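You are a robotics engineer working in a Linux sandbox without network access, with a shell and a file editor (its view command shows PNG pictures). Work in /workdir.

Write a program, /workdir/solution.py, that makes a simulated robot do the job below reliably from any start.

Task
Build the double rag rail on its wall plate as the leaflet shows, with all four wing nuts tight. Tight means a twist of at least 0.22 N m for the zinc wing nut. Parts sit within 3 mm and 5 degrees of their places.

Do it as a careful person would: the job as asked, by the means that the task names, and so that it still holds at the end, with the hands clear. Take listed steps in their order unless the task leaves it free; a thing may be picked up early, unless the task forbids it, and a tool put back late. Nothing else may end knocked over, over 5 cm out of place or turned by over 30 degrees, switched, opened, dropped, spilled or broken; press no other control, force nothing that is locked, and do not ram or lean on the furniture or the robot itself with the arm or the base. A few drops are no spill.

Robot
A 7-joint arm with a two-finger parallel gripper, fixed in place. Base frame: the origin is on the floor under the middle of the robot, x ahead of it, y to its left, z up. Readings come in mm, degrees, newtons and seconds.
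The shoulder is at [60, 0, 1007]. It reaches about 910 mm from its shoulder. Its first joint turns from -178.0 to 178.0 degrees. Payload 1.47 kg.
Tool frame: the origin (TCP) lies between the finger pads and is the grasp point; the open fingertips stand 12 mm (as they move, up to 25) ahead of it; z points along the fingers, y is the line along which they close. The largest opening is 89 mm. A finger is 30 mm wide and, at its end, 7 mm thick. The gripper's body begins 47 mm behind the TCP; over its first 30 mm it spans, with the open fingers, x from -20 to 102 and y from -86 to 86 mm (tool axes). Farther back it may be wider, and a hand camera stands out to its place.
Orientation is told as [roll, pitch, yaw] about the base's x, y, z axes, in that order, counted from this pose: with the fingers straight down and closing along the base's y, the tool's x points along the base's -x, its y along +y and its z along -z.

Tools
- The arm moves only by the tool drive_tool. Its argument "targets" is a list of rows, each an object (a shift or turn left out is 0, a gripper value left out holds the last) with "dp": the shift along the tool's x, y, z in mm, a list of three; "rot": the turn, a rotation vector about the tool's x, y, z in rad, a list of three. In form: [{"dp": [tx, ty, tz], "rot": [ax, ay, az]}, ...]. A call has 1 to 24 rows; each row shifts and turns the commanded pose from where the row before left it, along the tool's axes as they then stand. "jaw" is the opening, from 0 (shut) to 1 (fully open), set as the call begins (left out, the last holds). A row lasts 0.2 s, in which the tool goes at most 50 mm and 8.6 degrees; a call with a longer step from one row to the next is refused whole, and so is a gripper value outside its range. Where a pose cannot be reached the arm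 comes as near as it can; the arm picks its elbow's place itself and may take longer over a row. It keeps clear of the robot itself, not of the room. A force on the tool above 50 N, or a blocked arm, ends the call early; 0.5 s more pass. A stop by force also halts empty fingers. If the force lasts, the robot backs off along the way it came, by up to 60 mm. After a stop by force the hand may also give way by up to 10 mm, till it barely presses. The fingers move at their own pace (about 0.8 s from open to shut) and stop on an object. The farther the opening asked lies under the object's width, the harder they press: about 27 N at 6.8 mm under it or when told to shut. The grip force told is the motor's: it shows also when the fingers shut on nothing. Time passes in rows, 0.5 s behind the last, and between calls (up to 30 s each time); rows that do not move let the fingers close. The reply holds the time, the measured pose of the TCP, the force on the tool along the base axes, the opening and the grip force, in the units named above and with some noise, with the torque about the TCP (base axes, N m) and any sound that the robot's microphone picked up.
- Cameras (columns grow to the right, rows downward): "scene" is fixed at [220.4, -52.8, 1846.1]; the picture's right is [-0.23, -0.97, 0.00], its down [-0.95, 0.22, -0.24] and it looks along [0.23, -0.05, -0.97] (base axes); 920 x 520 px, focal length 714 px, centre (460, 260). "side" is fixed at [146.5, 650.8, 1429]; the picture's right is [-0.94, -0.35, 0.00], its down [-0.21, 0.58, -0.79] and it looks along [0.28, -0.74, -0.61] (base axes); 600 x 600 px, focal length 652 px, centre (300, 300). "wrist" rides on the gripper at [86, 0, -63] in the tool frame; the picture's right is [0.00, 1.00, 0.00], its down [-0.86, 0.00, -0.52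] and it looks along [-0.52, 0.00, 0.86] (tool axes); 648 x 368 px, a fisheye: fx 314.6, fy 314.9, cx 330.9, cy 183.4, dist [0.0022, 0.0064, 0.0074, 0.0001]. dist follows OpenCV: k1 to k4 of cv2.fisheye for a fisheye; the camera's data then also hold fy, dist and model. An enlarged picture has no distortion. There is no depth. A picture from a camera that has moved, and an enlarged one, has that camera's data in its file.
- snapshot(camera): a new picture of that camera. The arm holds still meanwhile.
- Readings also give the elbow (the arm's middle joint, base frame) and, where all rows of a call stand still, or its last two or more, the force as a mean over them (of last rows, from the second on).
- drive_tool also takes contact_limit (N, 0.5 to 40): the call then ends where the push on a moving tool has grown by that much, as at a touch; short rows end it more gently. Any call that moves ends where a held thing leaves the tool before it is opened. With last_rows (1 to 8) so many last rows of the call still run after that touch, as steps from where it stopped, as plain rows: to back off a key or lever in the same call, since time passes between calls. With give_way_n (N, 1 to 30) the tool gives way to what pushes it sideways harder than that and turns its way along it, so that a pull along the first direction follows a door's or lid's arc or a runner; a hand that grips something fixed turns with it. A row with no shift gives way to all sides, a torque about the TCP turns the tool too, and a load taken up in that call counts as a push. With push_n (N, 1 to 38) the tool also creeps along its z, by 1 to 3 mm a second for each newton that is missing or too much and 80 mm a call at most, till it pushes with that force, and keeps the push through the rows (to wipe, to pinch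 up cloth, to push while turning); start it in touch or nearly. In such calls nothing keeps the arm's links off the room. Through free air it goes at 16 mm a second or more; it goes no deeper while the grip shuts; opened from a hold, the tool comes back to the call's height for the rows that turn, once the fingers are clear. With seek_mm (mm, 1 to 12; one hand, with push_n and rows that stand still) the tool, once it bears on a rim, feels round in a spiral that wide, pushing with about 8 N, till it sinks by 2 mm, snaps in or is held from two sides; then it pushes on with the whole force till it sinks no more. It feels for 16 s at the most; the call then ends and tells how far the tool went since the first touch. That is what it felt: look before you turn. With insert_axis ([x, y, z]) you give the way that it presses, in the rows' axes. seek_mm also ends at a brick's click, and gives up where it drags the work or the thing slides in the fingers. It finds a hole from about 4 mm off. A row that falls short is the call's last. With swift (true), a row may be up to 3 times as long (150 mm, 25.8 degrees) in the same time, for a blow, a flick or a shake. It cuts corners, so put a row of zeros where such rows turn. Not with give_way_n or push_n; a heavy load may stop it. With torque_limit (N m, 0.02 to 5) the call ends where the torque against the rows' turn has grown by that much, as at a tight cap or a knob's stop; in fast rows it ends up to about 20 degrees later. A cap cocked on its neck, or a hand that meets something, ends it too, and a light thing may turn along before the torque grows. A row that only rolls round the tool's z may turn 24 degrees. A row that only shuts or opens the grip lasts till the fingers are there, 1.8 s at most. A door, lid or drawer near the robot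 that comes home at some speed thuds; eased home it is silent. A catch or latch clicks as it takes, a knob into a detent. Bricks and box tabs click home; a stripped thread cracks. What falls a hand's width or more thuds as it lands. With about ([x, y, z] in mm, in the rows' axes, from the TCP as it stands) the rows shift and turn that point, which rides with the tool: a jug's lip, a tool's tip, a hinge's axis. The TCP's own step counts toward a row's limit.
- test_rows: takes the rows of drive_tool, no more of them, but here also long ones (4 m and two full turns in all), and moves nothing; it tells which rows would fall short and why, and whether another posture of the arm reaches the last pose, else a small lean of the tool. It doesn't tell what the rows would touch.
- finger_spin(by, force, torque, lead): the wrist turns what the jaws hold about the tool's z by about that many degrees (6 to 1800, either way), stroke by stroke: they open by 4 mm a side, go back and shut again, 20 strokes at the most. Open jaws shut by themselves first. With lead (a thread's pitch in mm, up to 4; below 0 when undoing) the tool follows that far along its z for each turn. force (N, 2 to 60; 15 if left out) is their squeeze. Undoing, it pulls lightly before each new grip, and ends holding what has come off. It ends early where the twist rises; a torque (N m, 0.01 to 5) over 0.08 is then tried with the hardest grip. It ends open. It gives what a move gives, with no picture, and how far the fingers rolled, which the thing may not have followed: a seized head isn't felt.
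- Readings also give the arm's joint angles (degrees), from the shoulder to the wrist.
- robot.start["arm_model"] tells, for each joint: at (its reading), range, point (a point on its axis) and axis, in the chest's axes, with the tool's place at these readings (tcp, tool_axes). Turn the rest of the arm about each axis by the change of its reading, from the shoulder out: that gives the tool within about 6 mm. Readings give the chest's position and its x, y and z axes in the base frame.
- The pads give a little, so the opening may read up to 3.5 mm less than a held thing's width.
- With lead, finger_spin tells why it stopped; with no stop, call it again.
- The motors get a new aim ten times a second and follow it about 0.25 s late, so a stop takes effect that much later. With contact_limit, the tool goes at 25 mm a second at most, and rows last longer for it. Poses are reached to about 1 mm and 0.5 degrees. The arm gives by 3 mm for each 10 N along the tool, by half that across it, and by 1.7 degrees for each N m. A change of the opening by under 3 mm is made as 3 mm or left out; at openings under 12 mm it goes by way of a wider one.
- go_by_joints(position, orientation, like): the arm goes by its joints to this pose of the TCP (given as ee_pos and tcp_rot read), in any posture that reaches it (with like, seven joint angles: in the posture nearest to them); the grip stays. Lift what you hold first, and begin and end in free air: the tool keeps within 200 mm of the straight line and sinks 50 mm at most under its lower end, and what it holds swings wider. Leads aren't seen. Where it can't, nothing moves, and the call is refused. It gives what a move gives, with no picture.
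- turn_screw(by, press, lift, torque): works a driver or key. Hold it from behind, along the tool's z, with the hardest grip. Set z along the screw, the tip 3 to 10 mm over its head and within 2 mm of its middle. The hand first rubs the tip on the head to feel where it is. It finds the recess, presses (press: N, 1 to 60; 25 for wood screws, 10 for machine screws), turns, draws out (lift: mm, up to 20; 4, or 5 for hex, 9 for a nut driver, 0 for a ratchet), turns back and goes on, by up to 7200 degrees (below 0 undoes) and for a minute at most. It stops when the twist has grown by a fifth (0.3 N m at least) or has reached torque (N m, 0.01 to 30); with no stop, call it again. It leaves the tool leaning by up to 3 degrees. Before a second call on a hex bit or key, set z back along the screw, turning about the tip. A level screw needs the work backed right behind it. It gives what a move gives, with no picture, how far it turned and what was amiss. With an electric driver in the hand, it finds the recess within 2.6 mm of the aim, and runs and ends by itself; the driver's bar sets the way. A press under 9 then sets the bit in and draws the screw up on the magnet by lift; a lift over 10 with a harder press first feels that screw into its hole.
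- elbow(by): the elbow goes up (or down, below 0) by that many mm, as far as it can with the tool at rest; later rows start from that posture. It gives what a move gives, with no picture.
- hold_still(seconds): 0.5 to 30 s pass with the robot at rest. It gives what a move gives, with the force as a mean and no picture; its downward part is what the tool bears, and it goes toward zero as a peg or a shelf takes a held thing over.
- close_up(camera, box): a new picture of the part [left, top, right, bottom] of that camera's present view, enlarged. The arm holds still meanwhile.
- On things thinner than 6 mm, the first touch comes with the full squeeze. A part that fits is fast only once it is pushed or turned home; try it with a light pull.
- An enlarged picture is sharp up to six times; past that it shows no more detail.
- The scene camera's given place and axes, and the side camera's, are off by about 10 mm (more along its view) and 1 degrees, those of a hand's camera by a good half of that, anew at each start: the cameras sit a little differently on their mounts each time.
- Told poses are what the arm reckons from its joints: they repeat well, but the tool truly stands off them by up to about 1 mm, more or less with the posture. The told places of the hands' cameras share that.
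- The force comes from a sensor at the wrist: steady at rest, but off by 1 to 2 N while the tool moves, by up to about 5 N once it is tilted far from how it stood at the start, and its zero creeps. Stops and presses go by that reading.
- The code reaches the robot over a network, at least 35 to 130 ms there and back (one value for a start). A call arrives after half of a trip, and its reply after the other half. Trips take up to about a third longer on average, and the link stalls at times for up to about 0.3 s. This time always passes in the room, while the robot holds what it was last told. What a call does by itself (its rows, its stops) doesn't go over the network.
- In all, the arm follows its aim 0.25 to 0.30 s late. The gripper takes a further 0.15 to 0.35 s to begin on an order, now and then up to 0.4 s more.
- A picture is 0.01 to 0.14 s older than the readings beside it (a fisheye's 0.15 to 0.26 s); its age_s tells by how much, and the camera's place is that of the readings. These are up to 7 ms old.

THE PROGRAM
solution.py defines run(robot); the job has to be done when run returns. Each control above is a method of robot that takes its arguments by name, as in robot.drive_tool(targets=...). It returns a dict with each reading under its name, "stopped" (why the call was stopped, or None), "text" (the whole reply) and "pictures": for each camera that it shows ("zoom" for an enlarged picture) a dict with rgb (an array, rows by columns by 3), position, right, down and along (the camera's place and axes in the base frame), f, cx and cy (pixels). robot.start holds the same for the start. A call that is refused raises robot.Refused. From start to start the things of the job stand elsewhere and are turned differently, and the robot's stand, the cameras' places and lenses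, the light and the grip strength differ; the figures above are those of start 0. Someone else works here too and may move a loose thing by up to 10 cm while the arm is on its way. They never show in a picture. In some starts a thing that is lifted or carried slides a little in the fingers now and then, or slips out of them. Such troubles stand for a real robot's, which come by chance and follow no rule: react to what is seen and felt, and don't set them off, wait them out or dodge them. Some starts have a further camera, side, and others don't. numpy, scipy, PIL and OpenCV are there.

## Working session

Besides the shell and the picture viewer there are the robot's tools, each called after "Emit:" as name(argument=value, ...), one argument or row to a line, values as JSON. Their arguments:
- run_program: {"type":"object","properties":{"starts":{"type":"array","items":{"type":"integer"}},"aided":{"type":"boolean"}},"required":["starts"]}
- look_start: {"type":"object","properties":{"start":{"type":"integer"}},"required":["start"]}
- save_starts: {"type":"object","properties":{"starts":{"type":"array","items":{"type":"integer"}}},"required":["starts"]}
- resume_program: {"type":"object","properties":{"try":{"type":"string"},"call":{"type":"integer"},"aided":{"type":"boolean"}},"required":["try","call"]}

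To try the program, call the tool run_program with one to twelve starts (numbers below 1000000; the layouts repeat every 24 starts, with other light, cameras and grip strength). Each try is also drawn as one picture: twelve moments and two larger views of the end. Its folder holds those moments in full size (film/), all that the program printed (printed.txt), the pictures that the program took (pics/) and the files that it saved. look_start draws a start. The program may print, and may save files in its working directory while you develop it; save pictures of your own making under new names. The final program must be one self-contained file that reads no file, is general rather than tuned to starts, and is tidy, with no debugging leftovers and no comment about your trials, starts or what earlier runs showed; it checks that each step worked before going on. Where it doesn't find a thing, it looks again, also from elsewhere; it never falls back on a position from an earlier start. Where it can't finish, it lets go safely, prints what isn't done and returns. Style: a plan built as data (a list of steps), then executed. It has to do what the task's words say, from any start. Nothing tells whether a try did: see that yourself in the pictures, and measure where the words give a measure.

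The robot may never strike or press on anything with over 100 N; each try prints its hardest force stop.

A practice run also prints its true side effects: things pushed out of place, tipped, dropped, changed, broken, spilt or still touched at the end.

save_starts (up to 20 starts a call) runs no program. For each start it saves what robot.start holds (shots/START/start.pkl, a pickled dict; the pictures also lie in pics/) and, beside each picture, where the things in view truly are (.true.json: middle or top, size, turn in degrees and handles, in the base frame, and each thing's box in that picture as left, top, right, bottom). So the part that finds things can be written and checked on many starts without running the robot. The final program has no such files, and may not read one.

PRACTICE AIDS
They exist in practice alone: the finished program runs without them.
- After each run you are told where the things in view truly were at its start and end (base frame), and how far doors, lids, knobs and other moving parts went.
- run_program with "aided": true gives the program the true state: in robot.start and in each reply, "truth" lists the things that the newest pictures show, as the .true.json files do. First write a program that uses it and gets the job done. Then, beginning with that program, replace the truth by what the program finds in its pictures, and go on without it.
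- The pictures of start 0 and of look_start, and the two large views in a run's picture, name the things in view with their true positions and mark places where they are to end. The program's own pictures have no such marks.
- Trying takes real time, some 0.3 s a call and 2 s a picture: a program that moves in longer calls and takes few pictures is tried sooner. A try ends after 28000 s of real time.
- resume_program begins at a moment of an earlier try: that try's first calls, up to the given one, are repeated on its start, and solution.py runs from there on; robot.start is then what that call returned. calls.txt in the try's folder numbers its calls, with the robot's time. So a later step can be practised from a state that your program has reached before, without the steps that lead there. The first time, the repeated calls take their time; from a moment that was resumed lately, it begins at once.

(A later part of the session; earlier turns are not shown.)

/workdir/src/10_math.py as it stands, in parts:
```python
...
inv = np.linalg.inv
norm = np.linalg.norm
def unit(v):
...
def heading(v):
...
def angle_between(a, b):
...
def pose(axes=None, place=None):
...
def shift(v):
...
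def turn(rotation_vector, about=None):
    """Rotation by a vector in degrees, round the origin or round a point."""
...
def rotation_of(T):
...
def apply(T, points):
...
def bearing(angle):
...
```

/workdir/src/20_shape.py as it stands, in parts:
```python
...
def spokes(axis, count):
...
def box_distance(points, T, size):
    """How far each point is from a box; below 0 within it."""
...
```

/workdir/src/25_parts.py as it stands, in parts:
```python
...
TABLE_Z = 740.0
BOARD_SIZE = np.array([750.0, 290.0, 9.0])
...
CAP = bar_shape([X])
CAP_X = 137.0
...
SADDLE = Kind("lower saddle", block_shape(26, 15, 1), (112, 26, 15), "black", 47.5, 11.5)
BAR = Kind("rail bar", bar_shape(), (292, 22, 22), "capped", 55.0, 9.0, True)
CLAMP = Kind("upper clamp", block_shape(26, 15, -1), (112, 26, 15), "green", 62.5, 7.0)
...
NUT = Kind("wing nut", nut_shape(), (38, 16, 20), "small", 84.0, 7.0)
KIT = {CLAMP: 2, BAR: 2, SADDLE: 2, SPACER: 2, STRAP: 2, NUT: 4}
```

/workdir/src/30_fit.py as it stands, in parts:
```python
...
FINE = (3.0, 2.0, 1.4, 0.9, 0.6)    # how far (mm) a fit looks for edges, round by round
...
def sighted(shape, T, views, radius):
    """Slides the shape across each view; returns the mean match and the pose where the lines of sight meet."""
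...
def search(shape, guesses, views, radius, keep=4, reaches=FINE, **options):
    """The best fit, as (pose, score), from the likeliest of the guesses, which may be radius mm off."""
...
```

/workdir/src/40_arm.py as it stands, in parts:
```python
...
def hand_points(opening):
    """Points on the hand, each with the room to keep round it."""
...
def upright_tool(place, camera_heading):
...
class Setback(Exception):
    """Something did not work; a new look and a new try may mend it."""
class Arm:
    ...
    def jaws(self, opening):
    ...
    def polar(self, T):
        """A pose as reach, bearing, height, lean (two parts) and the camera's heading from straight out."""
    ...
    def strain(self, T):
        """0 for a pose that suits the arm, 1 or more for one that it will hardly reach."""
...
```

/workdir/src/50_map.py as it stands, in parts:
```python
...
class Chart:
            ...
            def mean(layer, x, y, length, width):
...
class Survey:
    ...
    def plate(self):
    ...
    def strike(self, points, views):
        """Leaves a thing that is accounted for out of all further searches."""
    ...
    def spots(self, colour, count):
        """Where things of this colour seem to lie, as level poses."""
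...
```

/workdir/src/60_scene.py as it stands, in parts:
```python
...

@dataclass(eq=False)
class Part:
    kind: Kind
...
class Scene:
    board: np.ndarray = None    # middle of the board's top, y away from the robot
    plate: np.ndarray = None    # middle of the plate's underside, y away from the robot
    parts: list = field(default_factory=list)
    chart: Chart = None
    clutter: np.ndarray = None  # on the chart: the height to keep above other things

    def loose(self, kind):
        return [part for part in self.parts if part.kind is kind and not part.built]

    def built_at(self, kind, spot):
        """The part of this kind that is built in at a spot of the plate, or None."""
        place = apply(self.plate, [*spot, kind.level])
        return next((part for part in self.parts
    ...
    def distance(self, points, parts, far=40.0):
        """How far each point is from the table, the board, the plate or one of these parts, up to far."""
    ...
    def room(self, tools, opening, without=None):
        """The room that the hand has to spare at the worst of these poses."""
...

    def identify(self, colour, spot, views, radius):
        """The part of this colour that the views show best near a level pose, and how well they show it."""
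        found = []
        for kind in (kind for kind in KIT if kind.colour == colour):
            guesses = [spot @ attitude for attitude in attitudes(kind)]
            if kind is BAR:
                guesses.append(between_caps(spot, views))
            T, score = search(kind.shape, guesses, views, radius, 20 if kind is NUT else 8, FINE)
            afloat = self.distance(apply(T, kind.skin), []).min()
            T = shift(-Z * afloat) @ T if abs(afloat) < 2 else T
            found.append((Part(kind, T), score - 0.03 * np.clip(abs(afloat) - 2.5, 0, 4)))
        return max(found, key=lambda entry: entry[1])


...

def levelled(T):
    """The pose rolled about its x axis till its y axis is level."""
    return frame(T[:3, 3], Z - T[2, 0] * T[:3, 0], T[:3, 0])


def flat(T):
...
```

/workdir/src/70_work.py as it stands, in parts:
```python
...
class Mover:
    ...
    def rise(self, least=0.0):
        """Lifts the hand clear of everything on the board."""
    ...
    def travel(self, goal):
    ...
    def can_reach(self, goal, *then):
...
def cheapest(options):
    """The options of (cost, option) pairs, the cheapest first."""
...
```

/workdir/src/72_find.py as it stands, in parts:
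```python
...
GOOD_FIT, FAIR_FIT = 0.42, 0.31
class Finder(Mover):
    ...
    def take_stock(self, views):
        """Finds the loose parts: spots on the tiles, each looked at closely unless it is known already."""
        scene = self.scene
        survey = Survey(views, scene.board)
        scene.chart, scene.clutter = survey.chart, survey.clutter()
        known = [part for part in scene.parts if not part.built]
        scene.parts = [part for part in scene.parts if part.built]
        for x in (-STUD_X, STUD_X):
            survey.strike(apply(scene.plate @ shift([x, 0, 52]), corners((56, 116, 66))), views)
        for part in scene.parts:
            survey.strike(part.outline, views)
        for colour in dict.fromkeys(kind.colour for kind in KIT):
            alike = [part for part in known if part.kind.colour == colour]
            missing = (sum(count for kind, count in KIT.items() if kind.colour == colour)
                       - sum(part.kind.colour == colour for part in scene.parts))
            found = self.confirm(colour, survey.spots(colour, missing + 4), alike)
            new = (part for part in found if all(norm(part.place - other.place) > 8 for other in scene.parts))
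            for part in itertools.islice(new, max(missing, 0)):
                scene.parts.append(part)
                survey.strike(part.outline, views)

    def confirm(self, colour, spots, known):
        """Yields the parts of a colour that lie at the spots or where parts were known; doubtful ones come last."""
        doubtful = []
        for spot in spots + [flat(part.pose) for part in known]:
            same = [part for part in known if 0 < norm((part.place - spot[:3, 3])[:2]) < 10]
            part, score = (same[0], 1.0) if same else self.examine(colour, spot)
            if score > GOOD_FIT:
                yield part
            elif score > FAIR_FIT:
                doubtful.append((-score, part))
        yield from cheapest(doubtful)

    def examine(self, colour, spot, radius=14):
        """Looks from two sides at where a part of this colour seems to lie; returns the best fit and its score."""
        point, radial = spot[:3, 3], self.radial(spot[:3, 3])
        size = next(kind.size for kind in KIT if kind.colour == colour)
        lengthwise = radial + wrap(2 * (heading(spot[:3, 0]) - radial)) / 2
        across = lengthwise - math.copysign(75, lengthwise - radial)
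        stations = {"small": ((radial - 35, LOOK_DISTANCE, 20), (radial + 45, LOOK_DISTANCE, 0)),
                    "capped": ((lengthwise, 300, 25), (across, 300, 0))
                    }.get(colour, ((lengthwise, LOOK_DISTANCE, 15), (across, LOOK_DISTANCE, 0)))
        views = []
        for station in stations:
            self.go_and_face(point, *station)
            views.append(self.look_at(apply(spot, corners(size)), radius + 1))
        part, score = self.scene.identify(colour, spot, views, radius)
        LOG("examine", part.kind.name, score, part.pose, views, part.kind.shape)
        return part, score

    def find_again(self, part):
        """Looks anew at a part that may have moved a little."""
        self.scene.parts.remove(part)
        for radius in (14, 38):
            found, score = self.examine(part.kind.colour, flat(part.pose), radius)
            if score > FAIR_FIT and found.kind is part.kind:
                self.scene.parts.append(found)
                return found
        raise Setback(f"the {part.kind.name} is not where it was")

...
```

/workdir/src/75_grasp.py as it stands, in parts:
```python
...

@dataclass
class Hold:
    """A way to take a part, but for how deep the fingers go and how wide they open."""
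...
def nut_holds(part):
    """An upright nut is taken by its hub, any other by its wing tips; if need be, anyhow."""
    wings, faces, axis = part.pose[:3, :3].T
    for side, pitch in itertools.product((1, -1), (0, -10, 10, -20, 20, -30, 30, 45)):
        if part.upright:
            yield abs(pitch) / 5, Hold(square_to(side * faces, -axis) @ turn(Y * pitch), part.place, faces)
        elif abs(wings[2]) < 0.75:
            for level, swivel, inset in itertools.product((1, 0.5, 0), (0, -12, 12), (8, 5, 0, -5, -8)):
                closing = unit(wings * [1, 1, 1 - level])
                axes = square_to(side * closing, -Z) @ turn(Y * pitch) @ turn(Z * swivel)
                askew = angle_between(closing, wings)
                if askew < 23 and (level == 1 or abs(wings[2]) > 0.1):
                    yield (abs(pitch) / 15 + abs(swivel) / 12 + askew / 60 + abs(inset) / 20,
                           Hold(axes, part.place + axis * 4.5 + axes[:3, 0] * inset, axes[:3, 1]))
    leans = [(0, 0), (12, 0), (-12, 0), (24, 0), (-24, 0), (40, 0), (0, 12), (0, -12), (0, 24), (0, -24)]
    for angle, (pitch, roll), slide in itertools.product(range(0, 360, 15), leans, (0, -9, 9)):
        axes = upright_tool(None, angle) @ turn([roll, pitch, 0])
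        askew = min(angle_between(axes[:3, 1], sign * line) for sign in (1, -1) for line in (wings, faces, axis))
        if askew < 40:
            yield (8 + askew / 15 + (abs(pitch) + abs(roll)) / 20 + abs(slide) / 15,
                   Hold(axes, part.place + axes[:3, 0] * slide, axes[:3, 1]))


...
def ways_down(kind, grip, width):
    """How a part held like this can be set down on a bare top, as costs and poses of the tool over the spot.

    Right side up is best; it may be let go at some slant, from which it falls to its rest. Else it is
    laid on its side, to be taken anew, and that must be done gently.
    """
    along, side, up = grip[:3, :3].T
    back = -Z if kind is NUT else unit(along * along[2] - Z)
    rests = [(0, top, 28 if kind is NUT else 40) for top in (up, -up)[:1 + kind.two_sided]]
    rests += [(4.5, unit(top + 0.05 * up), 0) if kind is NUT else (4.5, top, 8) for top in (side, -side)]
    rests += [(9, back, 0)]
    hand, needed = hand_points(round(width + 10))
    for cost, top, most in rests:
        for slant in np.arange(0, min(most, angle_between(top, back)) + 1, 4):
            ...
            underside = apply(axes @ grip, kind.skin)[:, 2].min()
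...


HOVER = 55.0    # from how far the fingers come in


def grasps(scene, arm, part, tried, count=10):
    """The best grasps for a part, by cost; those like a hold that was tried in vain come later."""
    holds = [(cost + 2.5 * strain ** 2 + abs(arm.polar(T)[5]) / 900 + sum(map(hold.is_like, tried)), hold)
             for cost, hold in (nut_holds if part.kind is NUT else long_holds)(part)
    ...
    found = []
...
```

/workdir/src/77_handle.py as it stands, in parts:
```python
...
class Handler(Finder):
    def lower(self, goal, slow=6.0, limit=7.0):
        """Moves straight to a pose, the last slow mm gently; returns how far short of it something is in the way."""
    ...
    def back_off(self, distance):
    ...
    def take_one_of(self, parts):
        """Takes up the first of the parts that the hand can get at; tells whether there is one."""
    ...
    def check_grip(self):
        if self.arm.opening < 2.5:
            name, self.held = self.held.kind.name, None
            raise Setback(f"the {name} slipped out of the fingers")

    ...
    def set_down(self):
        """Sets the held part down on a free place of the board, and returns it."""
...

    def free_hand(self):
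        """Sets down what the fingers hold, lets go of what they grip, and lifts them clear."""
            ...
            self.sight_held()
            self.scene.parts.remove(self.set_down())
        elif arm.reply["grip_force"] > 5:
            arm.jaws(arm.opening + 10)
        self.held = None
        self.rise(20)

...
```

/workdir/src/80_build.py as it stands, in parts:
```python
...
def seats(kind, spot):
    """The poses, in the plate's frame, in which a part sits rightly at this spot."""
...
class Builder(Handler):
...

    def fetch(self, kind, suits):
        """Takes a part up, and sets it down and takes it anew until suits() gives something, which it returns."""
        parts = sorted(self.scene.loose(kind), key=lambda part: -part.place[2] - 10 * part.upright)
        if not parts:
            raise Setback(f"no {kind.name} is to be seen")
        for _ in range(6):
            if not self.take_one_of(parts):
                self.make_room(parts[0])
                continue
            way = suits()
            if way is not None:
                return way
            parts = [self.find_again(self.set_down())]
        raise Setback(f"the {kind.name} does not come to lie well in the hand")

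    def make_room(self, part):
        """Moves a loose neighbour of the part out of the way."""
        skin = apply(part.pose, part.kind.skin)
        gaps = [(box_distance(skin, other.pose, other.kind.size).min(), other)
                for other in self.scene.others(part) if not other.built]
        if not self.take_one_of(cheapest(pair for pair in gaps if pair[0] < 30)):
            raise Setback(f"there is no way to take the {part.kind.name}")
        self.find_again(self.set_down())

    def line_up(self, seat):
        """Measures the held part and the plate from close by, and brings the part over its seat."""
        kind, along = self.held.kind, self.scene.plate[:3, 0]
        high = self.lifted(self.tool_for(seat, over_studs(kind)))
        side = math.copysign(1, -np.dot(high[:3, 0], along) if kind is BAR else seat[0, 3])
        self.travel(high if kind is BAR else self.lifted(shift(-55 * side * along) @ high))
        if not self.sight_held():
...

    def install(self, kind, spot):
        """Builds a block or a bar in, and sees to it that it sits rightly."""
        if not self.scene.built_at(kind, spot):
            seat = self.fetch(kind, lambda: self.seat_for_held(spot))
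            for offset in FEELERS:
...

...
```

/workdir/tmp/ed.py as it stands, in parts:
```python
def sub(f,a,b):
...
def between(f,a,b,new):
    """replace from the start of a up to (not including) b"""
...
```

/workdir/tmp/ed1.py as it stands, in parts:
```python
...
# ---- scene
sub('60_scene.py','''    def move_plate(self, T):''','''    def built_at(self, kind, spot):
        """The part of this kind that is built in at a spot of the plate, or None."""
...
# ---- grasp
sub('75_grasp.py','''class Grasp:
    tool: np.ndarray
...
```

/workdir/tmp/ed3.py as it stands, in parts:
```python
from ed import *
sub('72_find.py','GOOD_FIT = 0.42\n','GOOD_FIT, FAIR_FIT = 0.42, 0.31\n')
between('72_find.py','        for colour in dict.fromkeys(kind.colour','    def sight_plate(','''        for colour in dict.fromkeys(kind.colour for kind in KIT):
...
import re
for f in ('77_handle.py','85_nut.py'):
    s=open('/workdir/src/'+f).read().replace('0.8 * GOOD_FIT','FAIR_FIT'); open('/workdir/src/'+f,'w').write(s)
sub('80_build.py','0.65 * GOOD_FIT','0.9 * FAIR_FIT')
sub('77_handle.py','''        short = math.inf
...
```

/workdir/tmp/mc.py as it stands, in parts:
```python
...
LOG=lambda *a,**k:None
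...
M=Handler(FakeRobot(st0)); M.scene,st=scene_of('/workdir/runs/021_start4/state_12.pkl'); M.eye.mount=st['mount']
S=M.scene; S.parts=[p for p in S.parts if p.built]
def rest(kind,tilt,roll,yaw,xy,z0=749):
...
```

```bash
cd /workdir/tmp; cat > e.py <<'E'
from ed import *
# --- scene
sub('60_scene.py','''    chart: Chart = None
''','''    lost: list = field(default_factory=list)    # parts gone astray, where they were last known
    chart: Chart = None
''')
between('60_scene.py','    def identify(self','def levelled','''    def grounded(self, T):
        """The level pose at which a part would come to lie at this place."""
        line = T[:3, 3] * [1, 1, 0] + np.outer(TABLE_Z + np.arange(120), Z)
        free = self.distance(line, [part for part in self.parts if part.built]) > 0
        return pose(flat(T)[:3, :3], line[free.argmax()] + Z * 6)

    def identify(self, colour, spot, views, radius):
        """The part of this colour that the views show best near a level pose, and how well they show it."""
        found = []
        for kind in (kind for kind in KIT if kind.colour == colour):
            guesses = [spot @ attitude for attitude in attitudes(kind, radius > NEAR)]
            if kind is BAR:
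                guesses.append(between_caps(spot, views, radius + 10))
            T, score = search(kind.shape, guesses, views, radius, 20 if kind is NUT or radius > NEAR else 8, FINE)
            afloat = self.distance(apply(T, kind.skin), self.parts).min()
            T = shift(-Z * afloat) @ T if abs(afloat) < 2 else T
            found.append((Part(kind, T), score - 0.03 * np.clip(abs(afloat) - 2.5, 0, 4)))
        return max(found, key=lambda entry: entry[1])


@functools.lru_cache(maxsize=None)
def attitudes(kind, anyhow):
    """Ways in which a loose part may lie, to start fits from."""
    if kind is NUT:
        return [turn(Z * yaw) @ turn(X * tilt) @ turn(Z * spin) for tilt in range(0, 181, 20)
                for yaw in np.linspace(0, 360, max(1, round(18 * math.sin(math.radians(tilt)))), endpoint=False)
                for spin in range(0, 180, 20)]
    if kind is BAR:
        return [turn([0, pitch, yaw]) for pitch in (range(-18, 19, 2) if anyhow else (0, -2, 2))
                for yaw in (np.arange(-9, 9.1, 1.5) if anyhow else (0, -1.5, 1.5))]
    rolls = (0, -22, 22, 90) + (() if kind.two_sided else (-90, 180)) + ((-45, 45) if anyhow else ())
    yaws, pitches = (range(-24, 25, 8), range(-45, 46, 9)) if anyhow else ((0,), (0, -9, 9))
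    return [turn(Z * yaw) @ turn(Y * pitch) @ turn(X * roll) for yaw in yaws for pitch in pitches for roll in rolls]


def between_caps(spot, views, radius):
    """A bar's pose from its two caps, each sought on its own."""
    a, b = (apply(sighted(CAP, spot @ turn(Z * yaw), views, radius)[1], X * CAP_X) for yaw in (0, 180))
    return levelled(pose(np.column_stack([unit(a - b), Y, Z]), (a + b) / 2))


''')
sub('60_scene.py','''@dataclass(eq=False)
class Part:''','''NEAR, WIDE = 14.0, 38.0     # how far round a spot a part is sought, at first and then


@dataclass(eq=False)
class Part:''')
sub('72_find.py','''            found = self.confirm(colour, survey.spots(colour, missing + 4), alike)
''','''            found = self.confirm(colour, [scene.grounded(T) for T in survey.spots(colour, missing + 4)], alike)
''')
sub('72_find.py','''                survey.strike(part.outline, views)

    def confirm''','''                survey.strike(part.outline, views)
        if len(scene.parts) == sum(KIT.values()):
            del scene.lost[:-1]

    def confirm''')
between('72_find.py','    def confirm(self','        """Looks from two sides','''    def confirm(self, colour, spots, known):
        """Yields the parts of a colour that lie at the spots or where parts were known.

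        Should that not be enough, it looks more widely there and where parts were lost; doubtful parts come last.
        """
        leads, doubtful = [], []
        for spot in spots + [flat(part.pose) for part in known]:
            same = [part for part in known if 0 < norm((part.place - spot[:3, 3])[:2]) < 10]
            part, score = (same[0], 1.0) if same else self.examine(colour, spot, NEAR)
            if score > GOOD_FIT:
                yield part
            else:
                leads.append((-score, spot))
                doubtful += [(-score, part)] * int(score > FAIR_FIT)
        for part in (part for part in self.scene.lost if part.kind.colour == colour):
            leads += [(-FAIR_FIT, self.scene.grounded(part.pose)), (-FAIR_FIT, flat(part.pose))]
        for spot in cheapest(leads):
            part, score = self.examine(colour, spot, WIDE)
            if score > GOOD_FIT:
                yield part
            doubtful += [(-score, part)] * int(score > FAIR_FIT)
        yield from cheapest(doubtful)

    def examine(self, colour, spot, radius):
''')
sub('72_find.py','''        for radius in (14, 38):
            found, score = self.examine(part.kind.colour, flat(part.pose), radius)
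            if score > FAIR_FIT and found.kind is part.kind:
                self.scene.parts.append(found)
                return found
        raise''','''        for radius in (NEAR, WIDE):
            found, score = self.examine(part.kind.colour, flat(part.pose), radius)
            if score > FAIR_FIT and found.kind is part.kind:
                self.scene.parts.append(found)
                return found
        raise''')
# --- handling
sub('77_handle.py','''        if self.arm.opening < 2.5:
            name, self.held = self.held.kind.name, None
            raise Setback(f"the {name} slipped out of the fingers")''','''        if self.arm.opening < 2.5:
            raise Setback(f"the {self.held.kind.name} slipped out of the fingers")''')
sub('77_handle.py','''            self.scene.parts.remove(self.set_down())
        elif arm''','''            self.scene.parts.remove(self.set_down())
        elif self.held:
            self.scene.lost.append(Part(self.held.kind, arm.pose @ self.grip))
        elif arm''')
sub('77_handle.py','''    def free_hand(self):''','''    def shoves(self, part):
        """Ways to push a part to a freer place, as the tool's first pose and its shift; the best come first."""
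        scene, others = self.scene, self.scene.others(part)
        skin = apply(part.pose, part.kind.skin[::7])
        floor = skin[:, 2].min()
        slab = skin * [1, 1, 0] + Z * (floor + 7)
        halo = np.vstack([slab + out * radius for out in spokes(Z, 8) for radius in (12, 24)])
        options = []
        for angle, length in itertools.product(range(0, 360, 15), (25, 50, 90, 140)):
            way = bearing(heading(scene.plate[:3, 0]) + angle) * length
            track = np.vstack([slab + way * share for share in np.linspace(0, 1, length // 5)[1:]])
            aside = apply(inv(scene.board), part.place + way)
            if scene.distance(track, others).min() > -1 and aside[1] > 15 - BOARD_SIZE[1] / 2:
                options.append((np.mean(scene.distance(halo + way, others) < 6) + length / 2000, way))
        hand = hand_points(0)[0]
        for way, (pitch, roll), yaw in itertools.product(cheapest(options), LEANS, range(0, 360, 90)):
            axes = upright_tool(None, heading(way) + yaw) @ turn([roll, pitch, 0])
            points, ahead = apply(axes, hand), unit(way)
            tips = points[points[:, 2] < points[:, 2].min() + 12]
            back = (tips @ ahead).max() - ((skin - part.place) @ ahead).min() + 3
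            place = (part.place - tips.mean(0) + ahead * (tips.mean(0) @ ahead - back)) * [1, 1, 0]
            tool = shift(place + Z * (floor + 2.5 - tips[:, 2].min())) @ axes
            ends = [shift(way * share) @ tool for share in np.linspace(0, 1, 2 + int(norm(way) / 12))]
            exits = [T @ shift(-Z * up) for T in (tool, ends[-1]) for up in (10, 25, HOVER)]
            if self.arm.strain(tool) < 1 and scene.room(ends, 0, part) >= 0 and scene.room(exits, 0, part) >= 0:
                yield tool, way

    def shove(self, part):
        """Pushes a part, with the fingers shut, out of a place where it cannot be taken."""
        for tool, way in itertools.islice(self.shoves(part), 12):
            if self.can_reach(tool @ shift(-Z * HOVER), tool, shift(way) @ tool):
                LOG("shove", str(way), 0, tool)
                self.rise()
                self.arm.jaws(0)
                self.travel(tool @ shift(-Z * HOVER))
                if self.lower(tool, limit=4.0) < 2:
                    part.pose = shift(way - unit(way) * (3 + self.lower(shift(way) @ tool, limit=5.0))) @ part.pose
                self.back_off(HOVER)
                return self.find_again(part)
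        raise Setback(f"there is no way to take the {part.kind.name}")

    def free_hand(self):''')
sub('75_grasp.py','''    leans = [(0, 0), (12, 0), (-12, 0), (24, 0), (-24, 0), (40, 0), (0, 12), (0, -12), (0, 24), (0, -24)]
    for angle, (pitch, roll), slide in itertools.product(range(0, 360, 15), leans,''','''    for angle, (pitch, roll), slide in itertools.product(range(0, 360, 15), LEANS,''')
sub('75_grasp.py','''@dataclass
class Hold:''','''HOVER = 55.0    # from how far the fingers come in
LEANS = [(0, 0), (12, 0), (-12, 0), (0, 12), (0, -12), (24, 0), (-24, 0), (0, 24), (0, -24), (40, 0), (55, 0)]


@dataclass
class Hold:''')
sub('75_grasp.py','''HOVER = 55.0    # from how far the fingers come in


def grasps''','''def grasps''')
sub('75_grasp.py','''    rests += [(9, back, 0)]
''','''    rests += [(9, back, 0)] + [(7, unit(end + 0.25 * up), 0) for end in (along, -along) if kind in (SADDLE, CLAMP)]
''')
sub('75_grasp.py','''    laid on its side, to be taken anew, and that must be done gently.
''','''    laid gently on its side, to be taken anew, or stood on its end so that it tips over the right way.
''')
between('80_build.py','    def fetch(self','    def line_up','''    def fetch(self, kind, suits):
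        """Takes a part up, and sets it down and takes it anew until suits() gives something, which it returns."""
        for _ in range(7):
            parts = sorted(self.scene.loose(kind), key=self.precedence)
            if not parts:
                raise Setback(f"no {kind.name} is to be seen")
            if self.take_one_of(parts):
                way = suits()
                if way is not None:
                    return way
                self.find_again(self.set_down())
            else:
                self.make_room(parts[0])
        raise Setback(f"the {kind.name} does not come to lie well in the hand")

    def precedence(self, part):
        """What lies on top is taken first, and what lies right side up."""
        return -round(part.place[2] / 8) - 2 * part.upright - self.scene.parts.index(part) / 100

    def make_room(self, part):
        """Moves a loose neighbour of the part out of the way, or else the part itself."""
        skin = apply(part.pose, part.kind.skin)
        gaps = [(box_distance(skin, other.pose, other.kind.size).min(), other)
                for other in self.scene.others(part) if not other.built]
        if self.take_one_of(cheapest(pair for pair in gaps if pair[0] < 30)):
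            self.find_again(self.set_down())
        else:
            self.shove(part)

''')
sub('80_build.py','''        if not self.scene.built_at(kind, spot):
            seat = self.fetch''','''        for part, seat in itertools.product(self.scene.loose(kind), seats(kind, spot)):
            off = inv(self.scene.plate @ seat) @ part.pose      # it may have fallen onto its seat
            if norm(off[:3, 3]) < 3 and norm(rotation_of(off)) < 4:
                part.pose, part.built = self.scene.plate @ seat, True
        if not self.scene.built_at(kind, spot):
            seat = self.fetch''')
E
python3 e.py; cd ..; grep -n "examine(" src/[1-8]*.py; cat > tmp/t1.py <<'E'
exec(open('/workdir/tmp/mc.py').read().split("def one")[0])
rng=np.random.default_rng(1)
for name,tilt,roll,loc,on in (('b2',90,17,(82,83),0),('c',121,0,(73,-85),0),('c',121,0,(-60,-26),1),('b2',90,17,(2,4),1),('b2',90,17,(0,-80),0)):
    for _ in range(100):
        p=rest(NUT,tilt,roll,rng.uniform(0,360),apply(S.plate,[*loc,0])[:2],S.plate[2,3]+18*on)
        if S.distance(apply(p.pose,NUT.skin)+Z*0.6,S.parts).min()>0.2: break
    S.parts.append(p); t=time.time(); r=next(M.shoves(p),None); S.parts.pop()
    print(name,loc,r and ((inv(S.plate)@r[0])[:3,3],r[1]@S.plate[:3,:3],angle_between(r[0][:3,2],-Z)),round(time.time()-t))
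for kind in (SADDLE,):
    p=rest(kind,180,0,-45,(520,150)); S.parts.append(p); t=time.time(); g=grasps(S,M.arm,p,[])[0]; grip=inv(g.tool)@p.pose; S.parts.pop()
    w=sorted(ways_down(kind,grip,g.width),key=lambda c:c[0])[0]; print(M.arm.polar(g.tool),grip[:3,3],w[0],angle_between(w[1][:3,2],-Z),time.time()-t)
E
python3 tmp/t1.py
```

```text
src/72_find.py:95:            part, score = (same[0], 1.0) if same else self.examine(colour, spot, NEAR)
src/72_find.py:104:            part, score = self.examine(colour, spot, WIDE)
src/72_find.py:110:    def examine(self, colour, spot, radius):
src/72_find.py:131:            found, score = self.examine(part.kind.colour, flat(part.pose), radius)
b2 (82, 83) (array([41.96, 83.04, 29.36]), array([25.  , -0.  , -0.03]), 12.0) 29
c (73, -85) (array([ 39.58, -90.55,  27.73]), array([140.  ,  -0.  ,  -0.14]), 23.999999999999993) 15
c (-60, -26) None 60
b2 (2, 4) None 64
b2 (0, -80) None 34
[488.06  17.1  781.66  17.68   9.36 -62.1 ] [-0.    0.   26.78] 7.0 84.03624346792648 17.879368782043457
```

```bash
cd /workdir; ls; ls src; wc -l src/*; cat mkd.sh mk.sh mkr.sh
```

```text
__pycache__
mk.sh
mkd.sh
mkr.sh
pics
runs
shots
solution.py
src
src_bak1
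src_bak2
start0
tmp
10_math.py
20_shape.py
25_parts.py
30_fit.py
40_arm.py
45_eye.py
50_map.py
60_scene.py
70_work.py
72_find.py
75_grasp.py
77_handle.py
80_build.py
85_nut.py
88_plan.py
base0.py
cam0.py
d_full.py
d_res.py
d_rng.py
dev_log.py
dev_rec.py
dev_state.py
dev_util.py
e1.py
e10.py
e11.py
e12.py
e2.py
e3.py
e4.py
e5.py
e6.py
e7.py
e8.py
e9.py
    74 src/10_math.py
   120 src/20_shape.py
   113 src/25_parts.py
   173 src/30_fit.py
   182 src/40_arm.py
    62 src/45_eye.py
   202 src/50_map.py
   155 src/60_scene.py
    94 src/70_work.py
   164 src/72_find.py
   133 src/75_grasp.py
   228 src/77_handle.py
   173 src/80_build.py
   142 src/85_nut.py
    47 src/88_plan.py
    60 src/base0.py
    29 src/cam0.py
    12 src/d_full.py
     8 src/d_res.py
     1 src/d_rng.py
    50 src/dev_log.py
    18 src/dev_rec.py
     2 src/dev_state.py
     7 src/dev_util.py
    20 src/e1.py
    31 src/e10.py
    18 src/e11.py
    38 src/e12.py
    30 src/e2.py
    18 src/e3.py
    39 src/e4.py
    21 src/e5.py
    28 src/e6.py
     7 src/e7.py
    20 src/e8.py
    23 src/e9.py
  2542 total
#!/bin/bash
cd /workdir; ./mk.sh $(cd src; ls [1-8][0-9]_*.py) dev_log.py "$@"
#!/bin/bash
cd /workdir/src; cat "$@" > ../solution.py; python3 -m py_compile ../solution.py
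#!/bin/bash
# mkr.sh RUN TAG files...
cd /workdir; python3 - "$1" "$2" <<'P'
import sys,zlib,base64,pickle,glob
d=glob.glob(f'runs/{sys.argv[1]}*')[0]
b=open(f'{d}/state_{sys.argv[2]}.pkl','rb').read(); print(d,'call',pickle.loads(b)['calls'])
open('src/dev_state.py','w').write('import zlib\nSTATE = pickle.loads(zlib.decompress(base64.b64decode(%r)))\n'%base64.b64encode(zlib.compress(b)).decode())
P
shift; shift; ./mkd.sh dev_state.py "$@"
```

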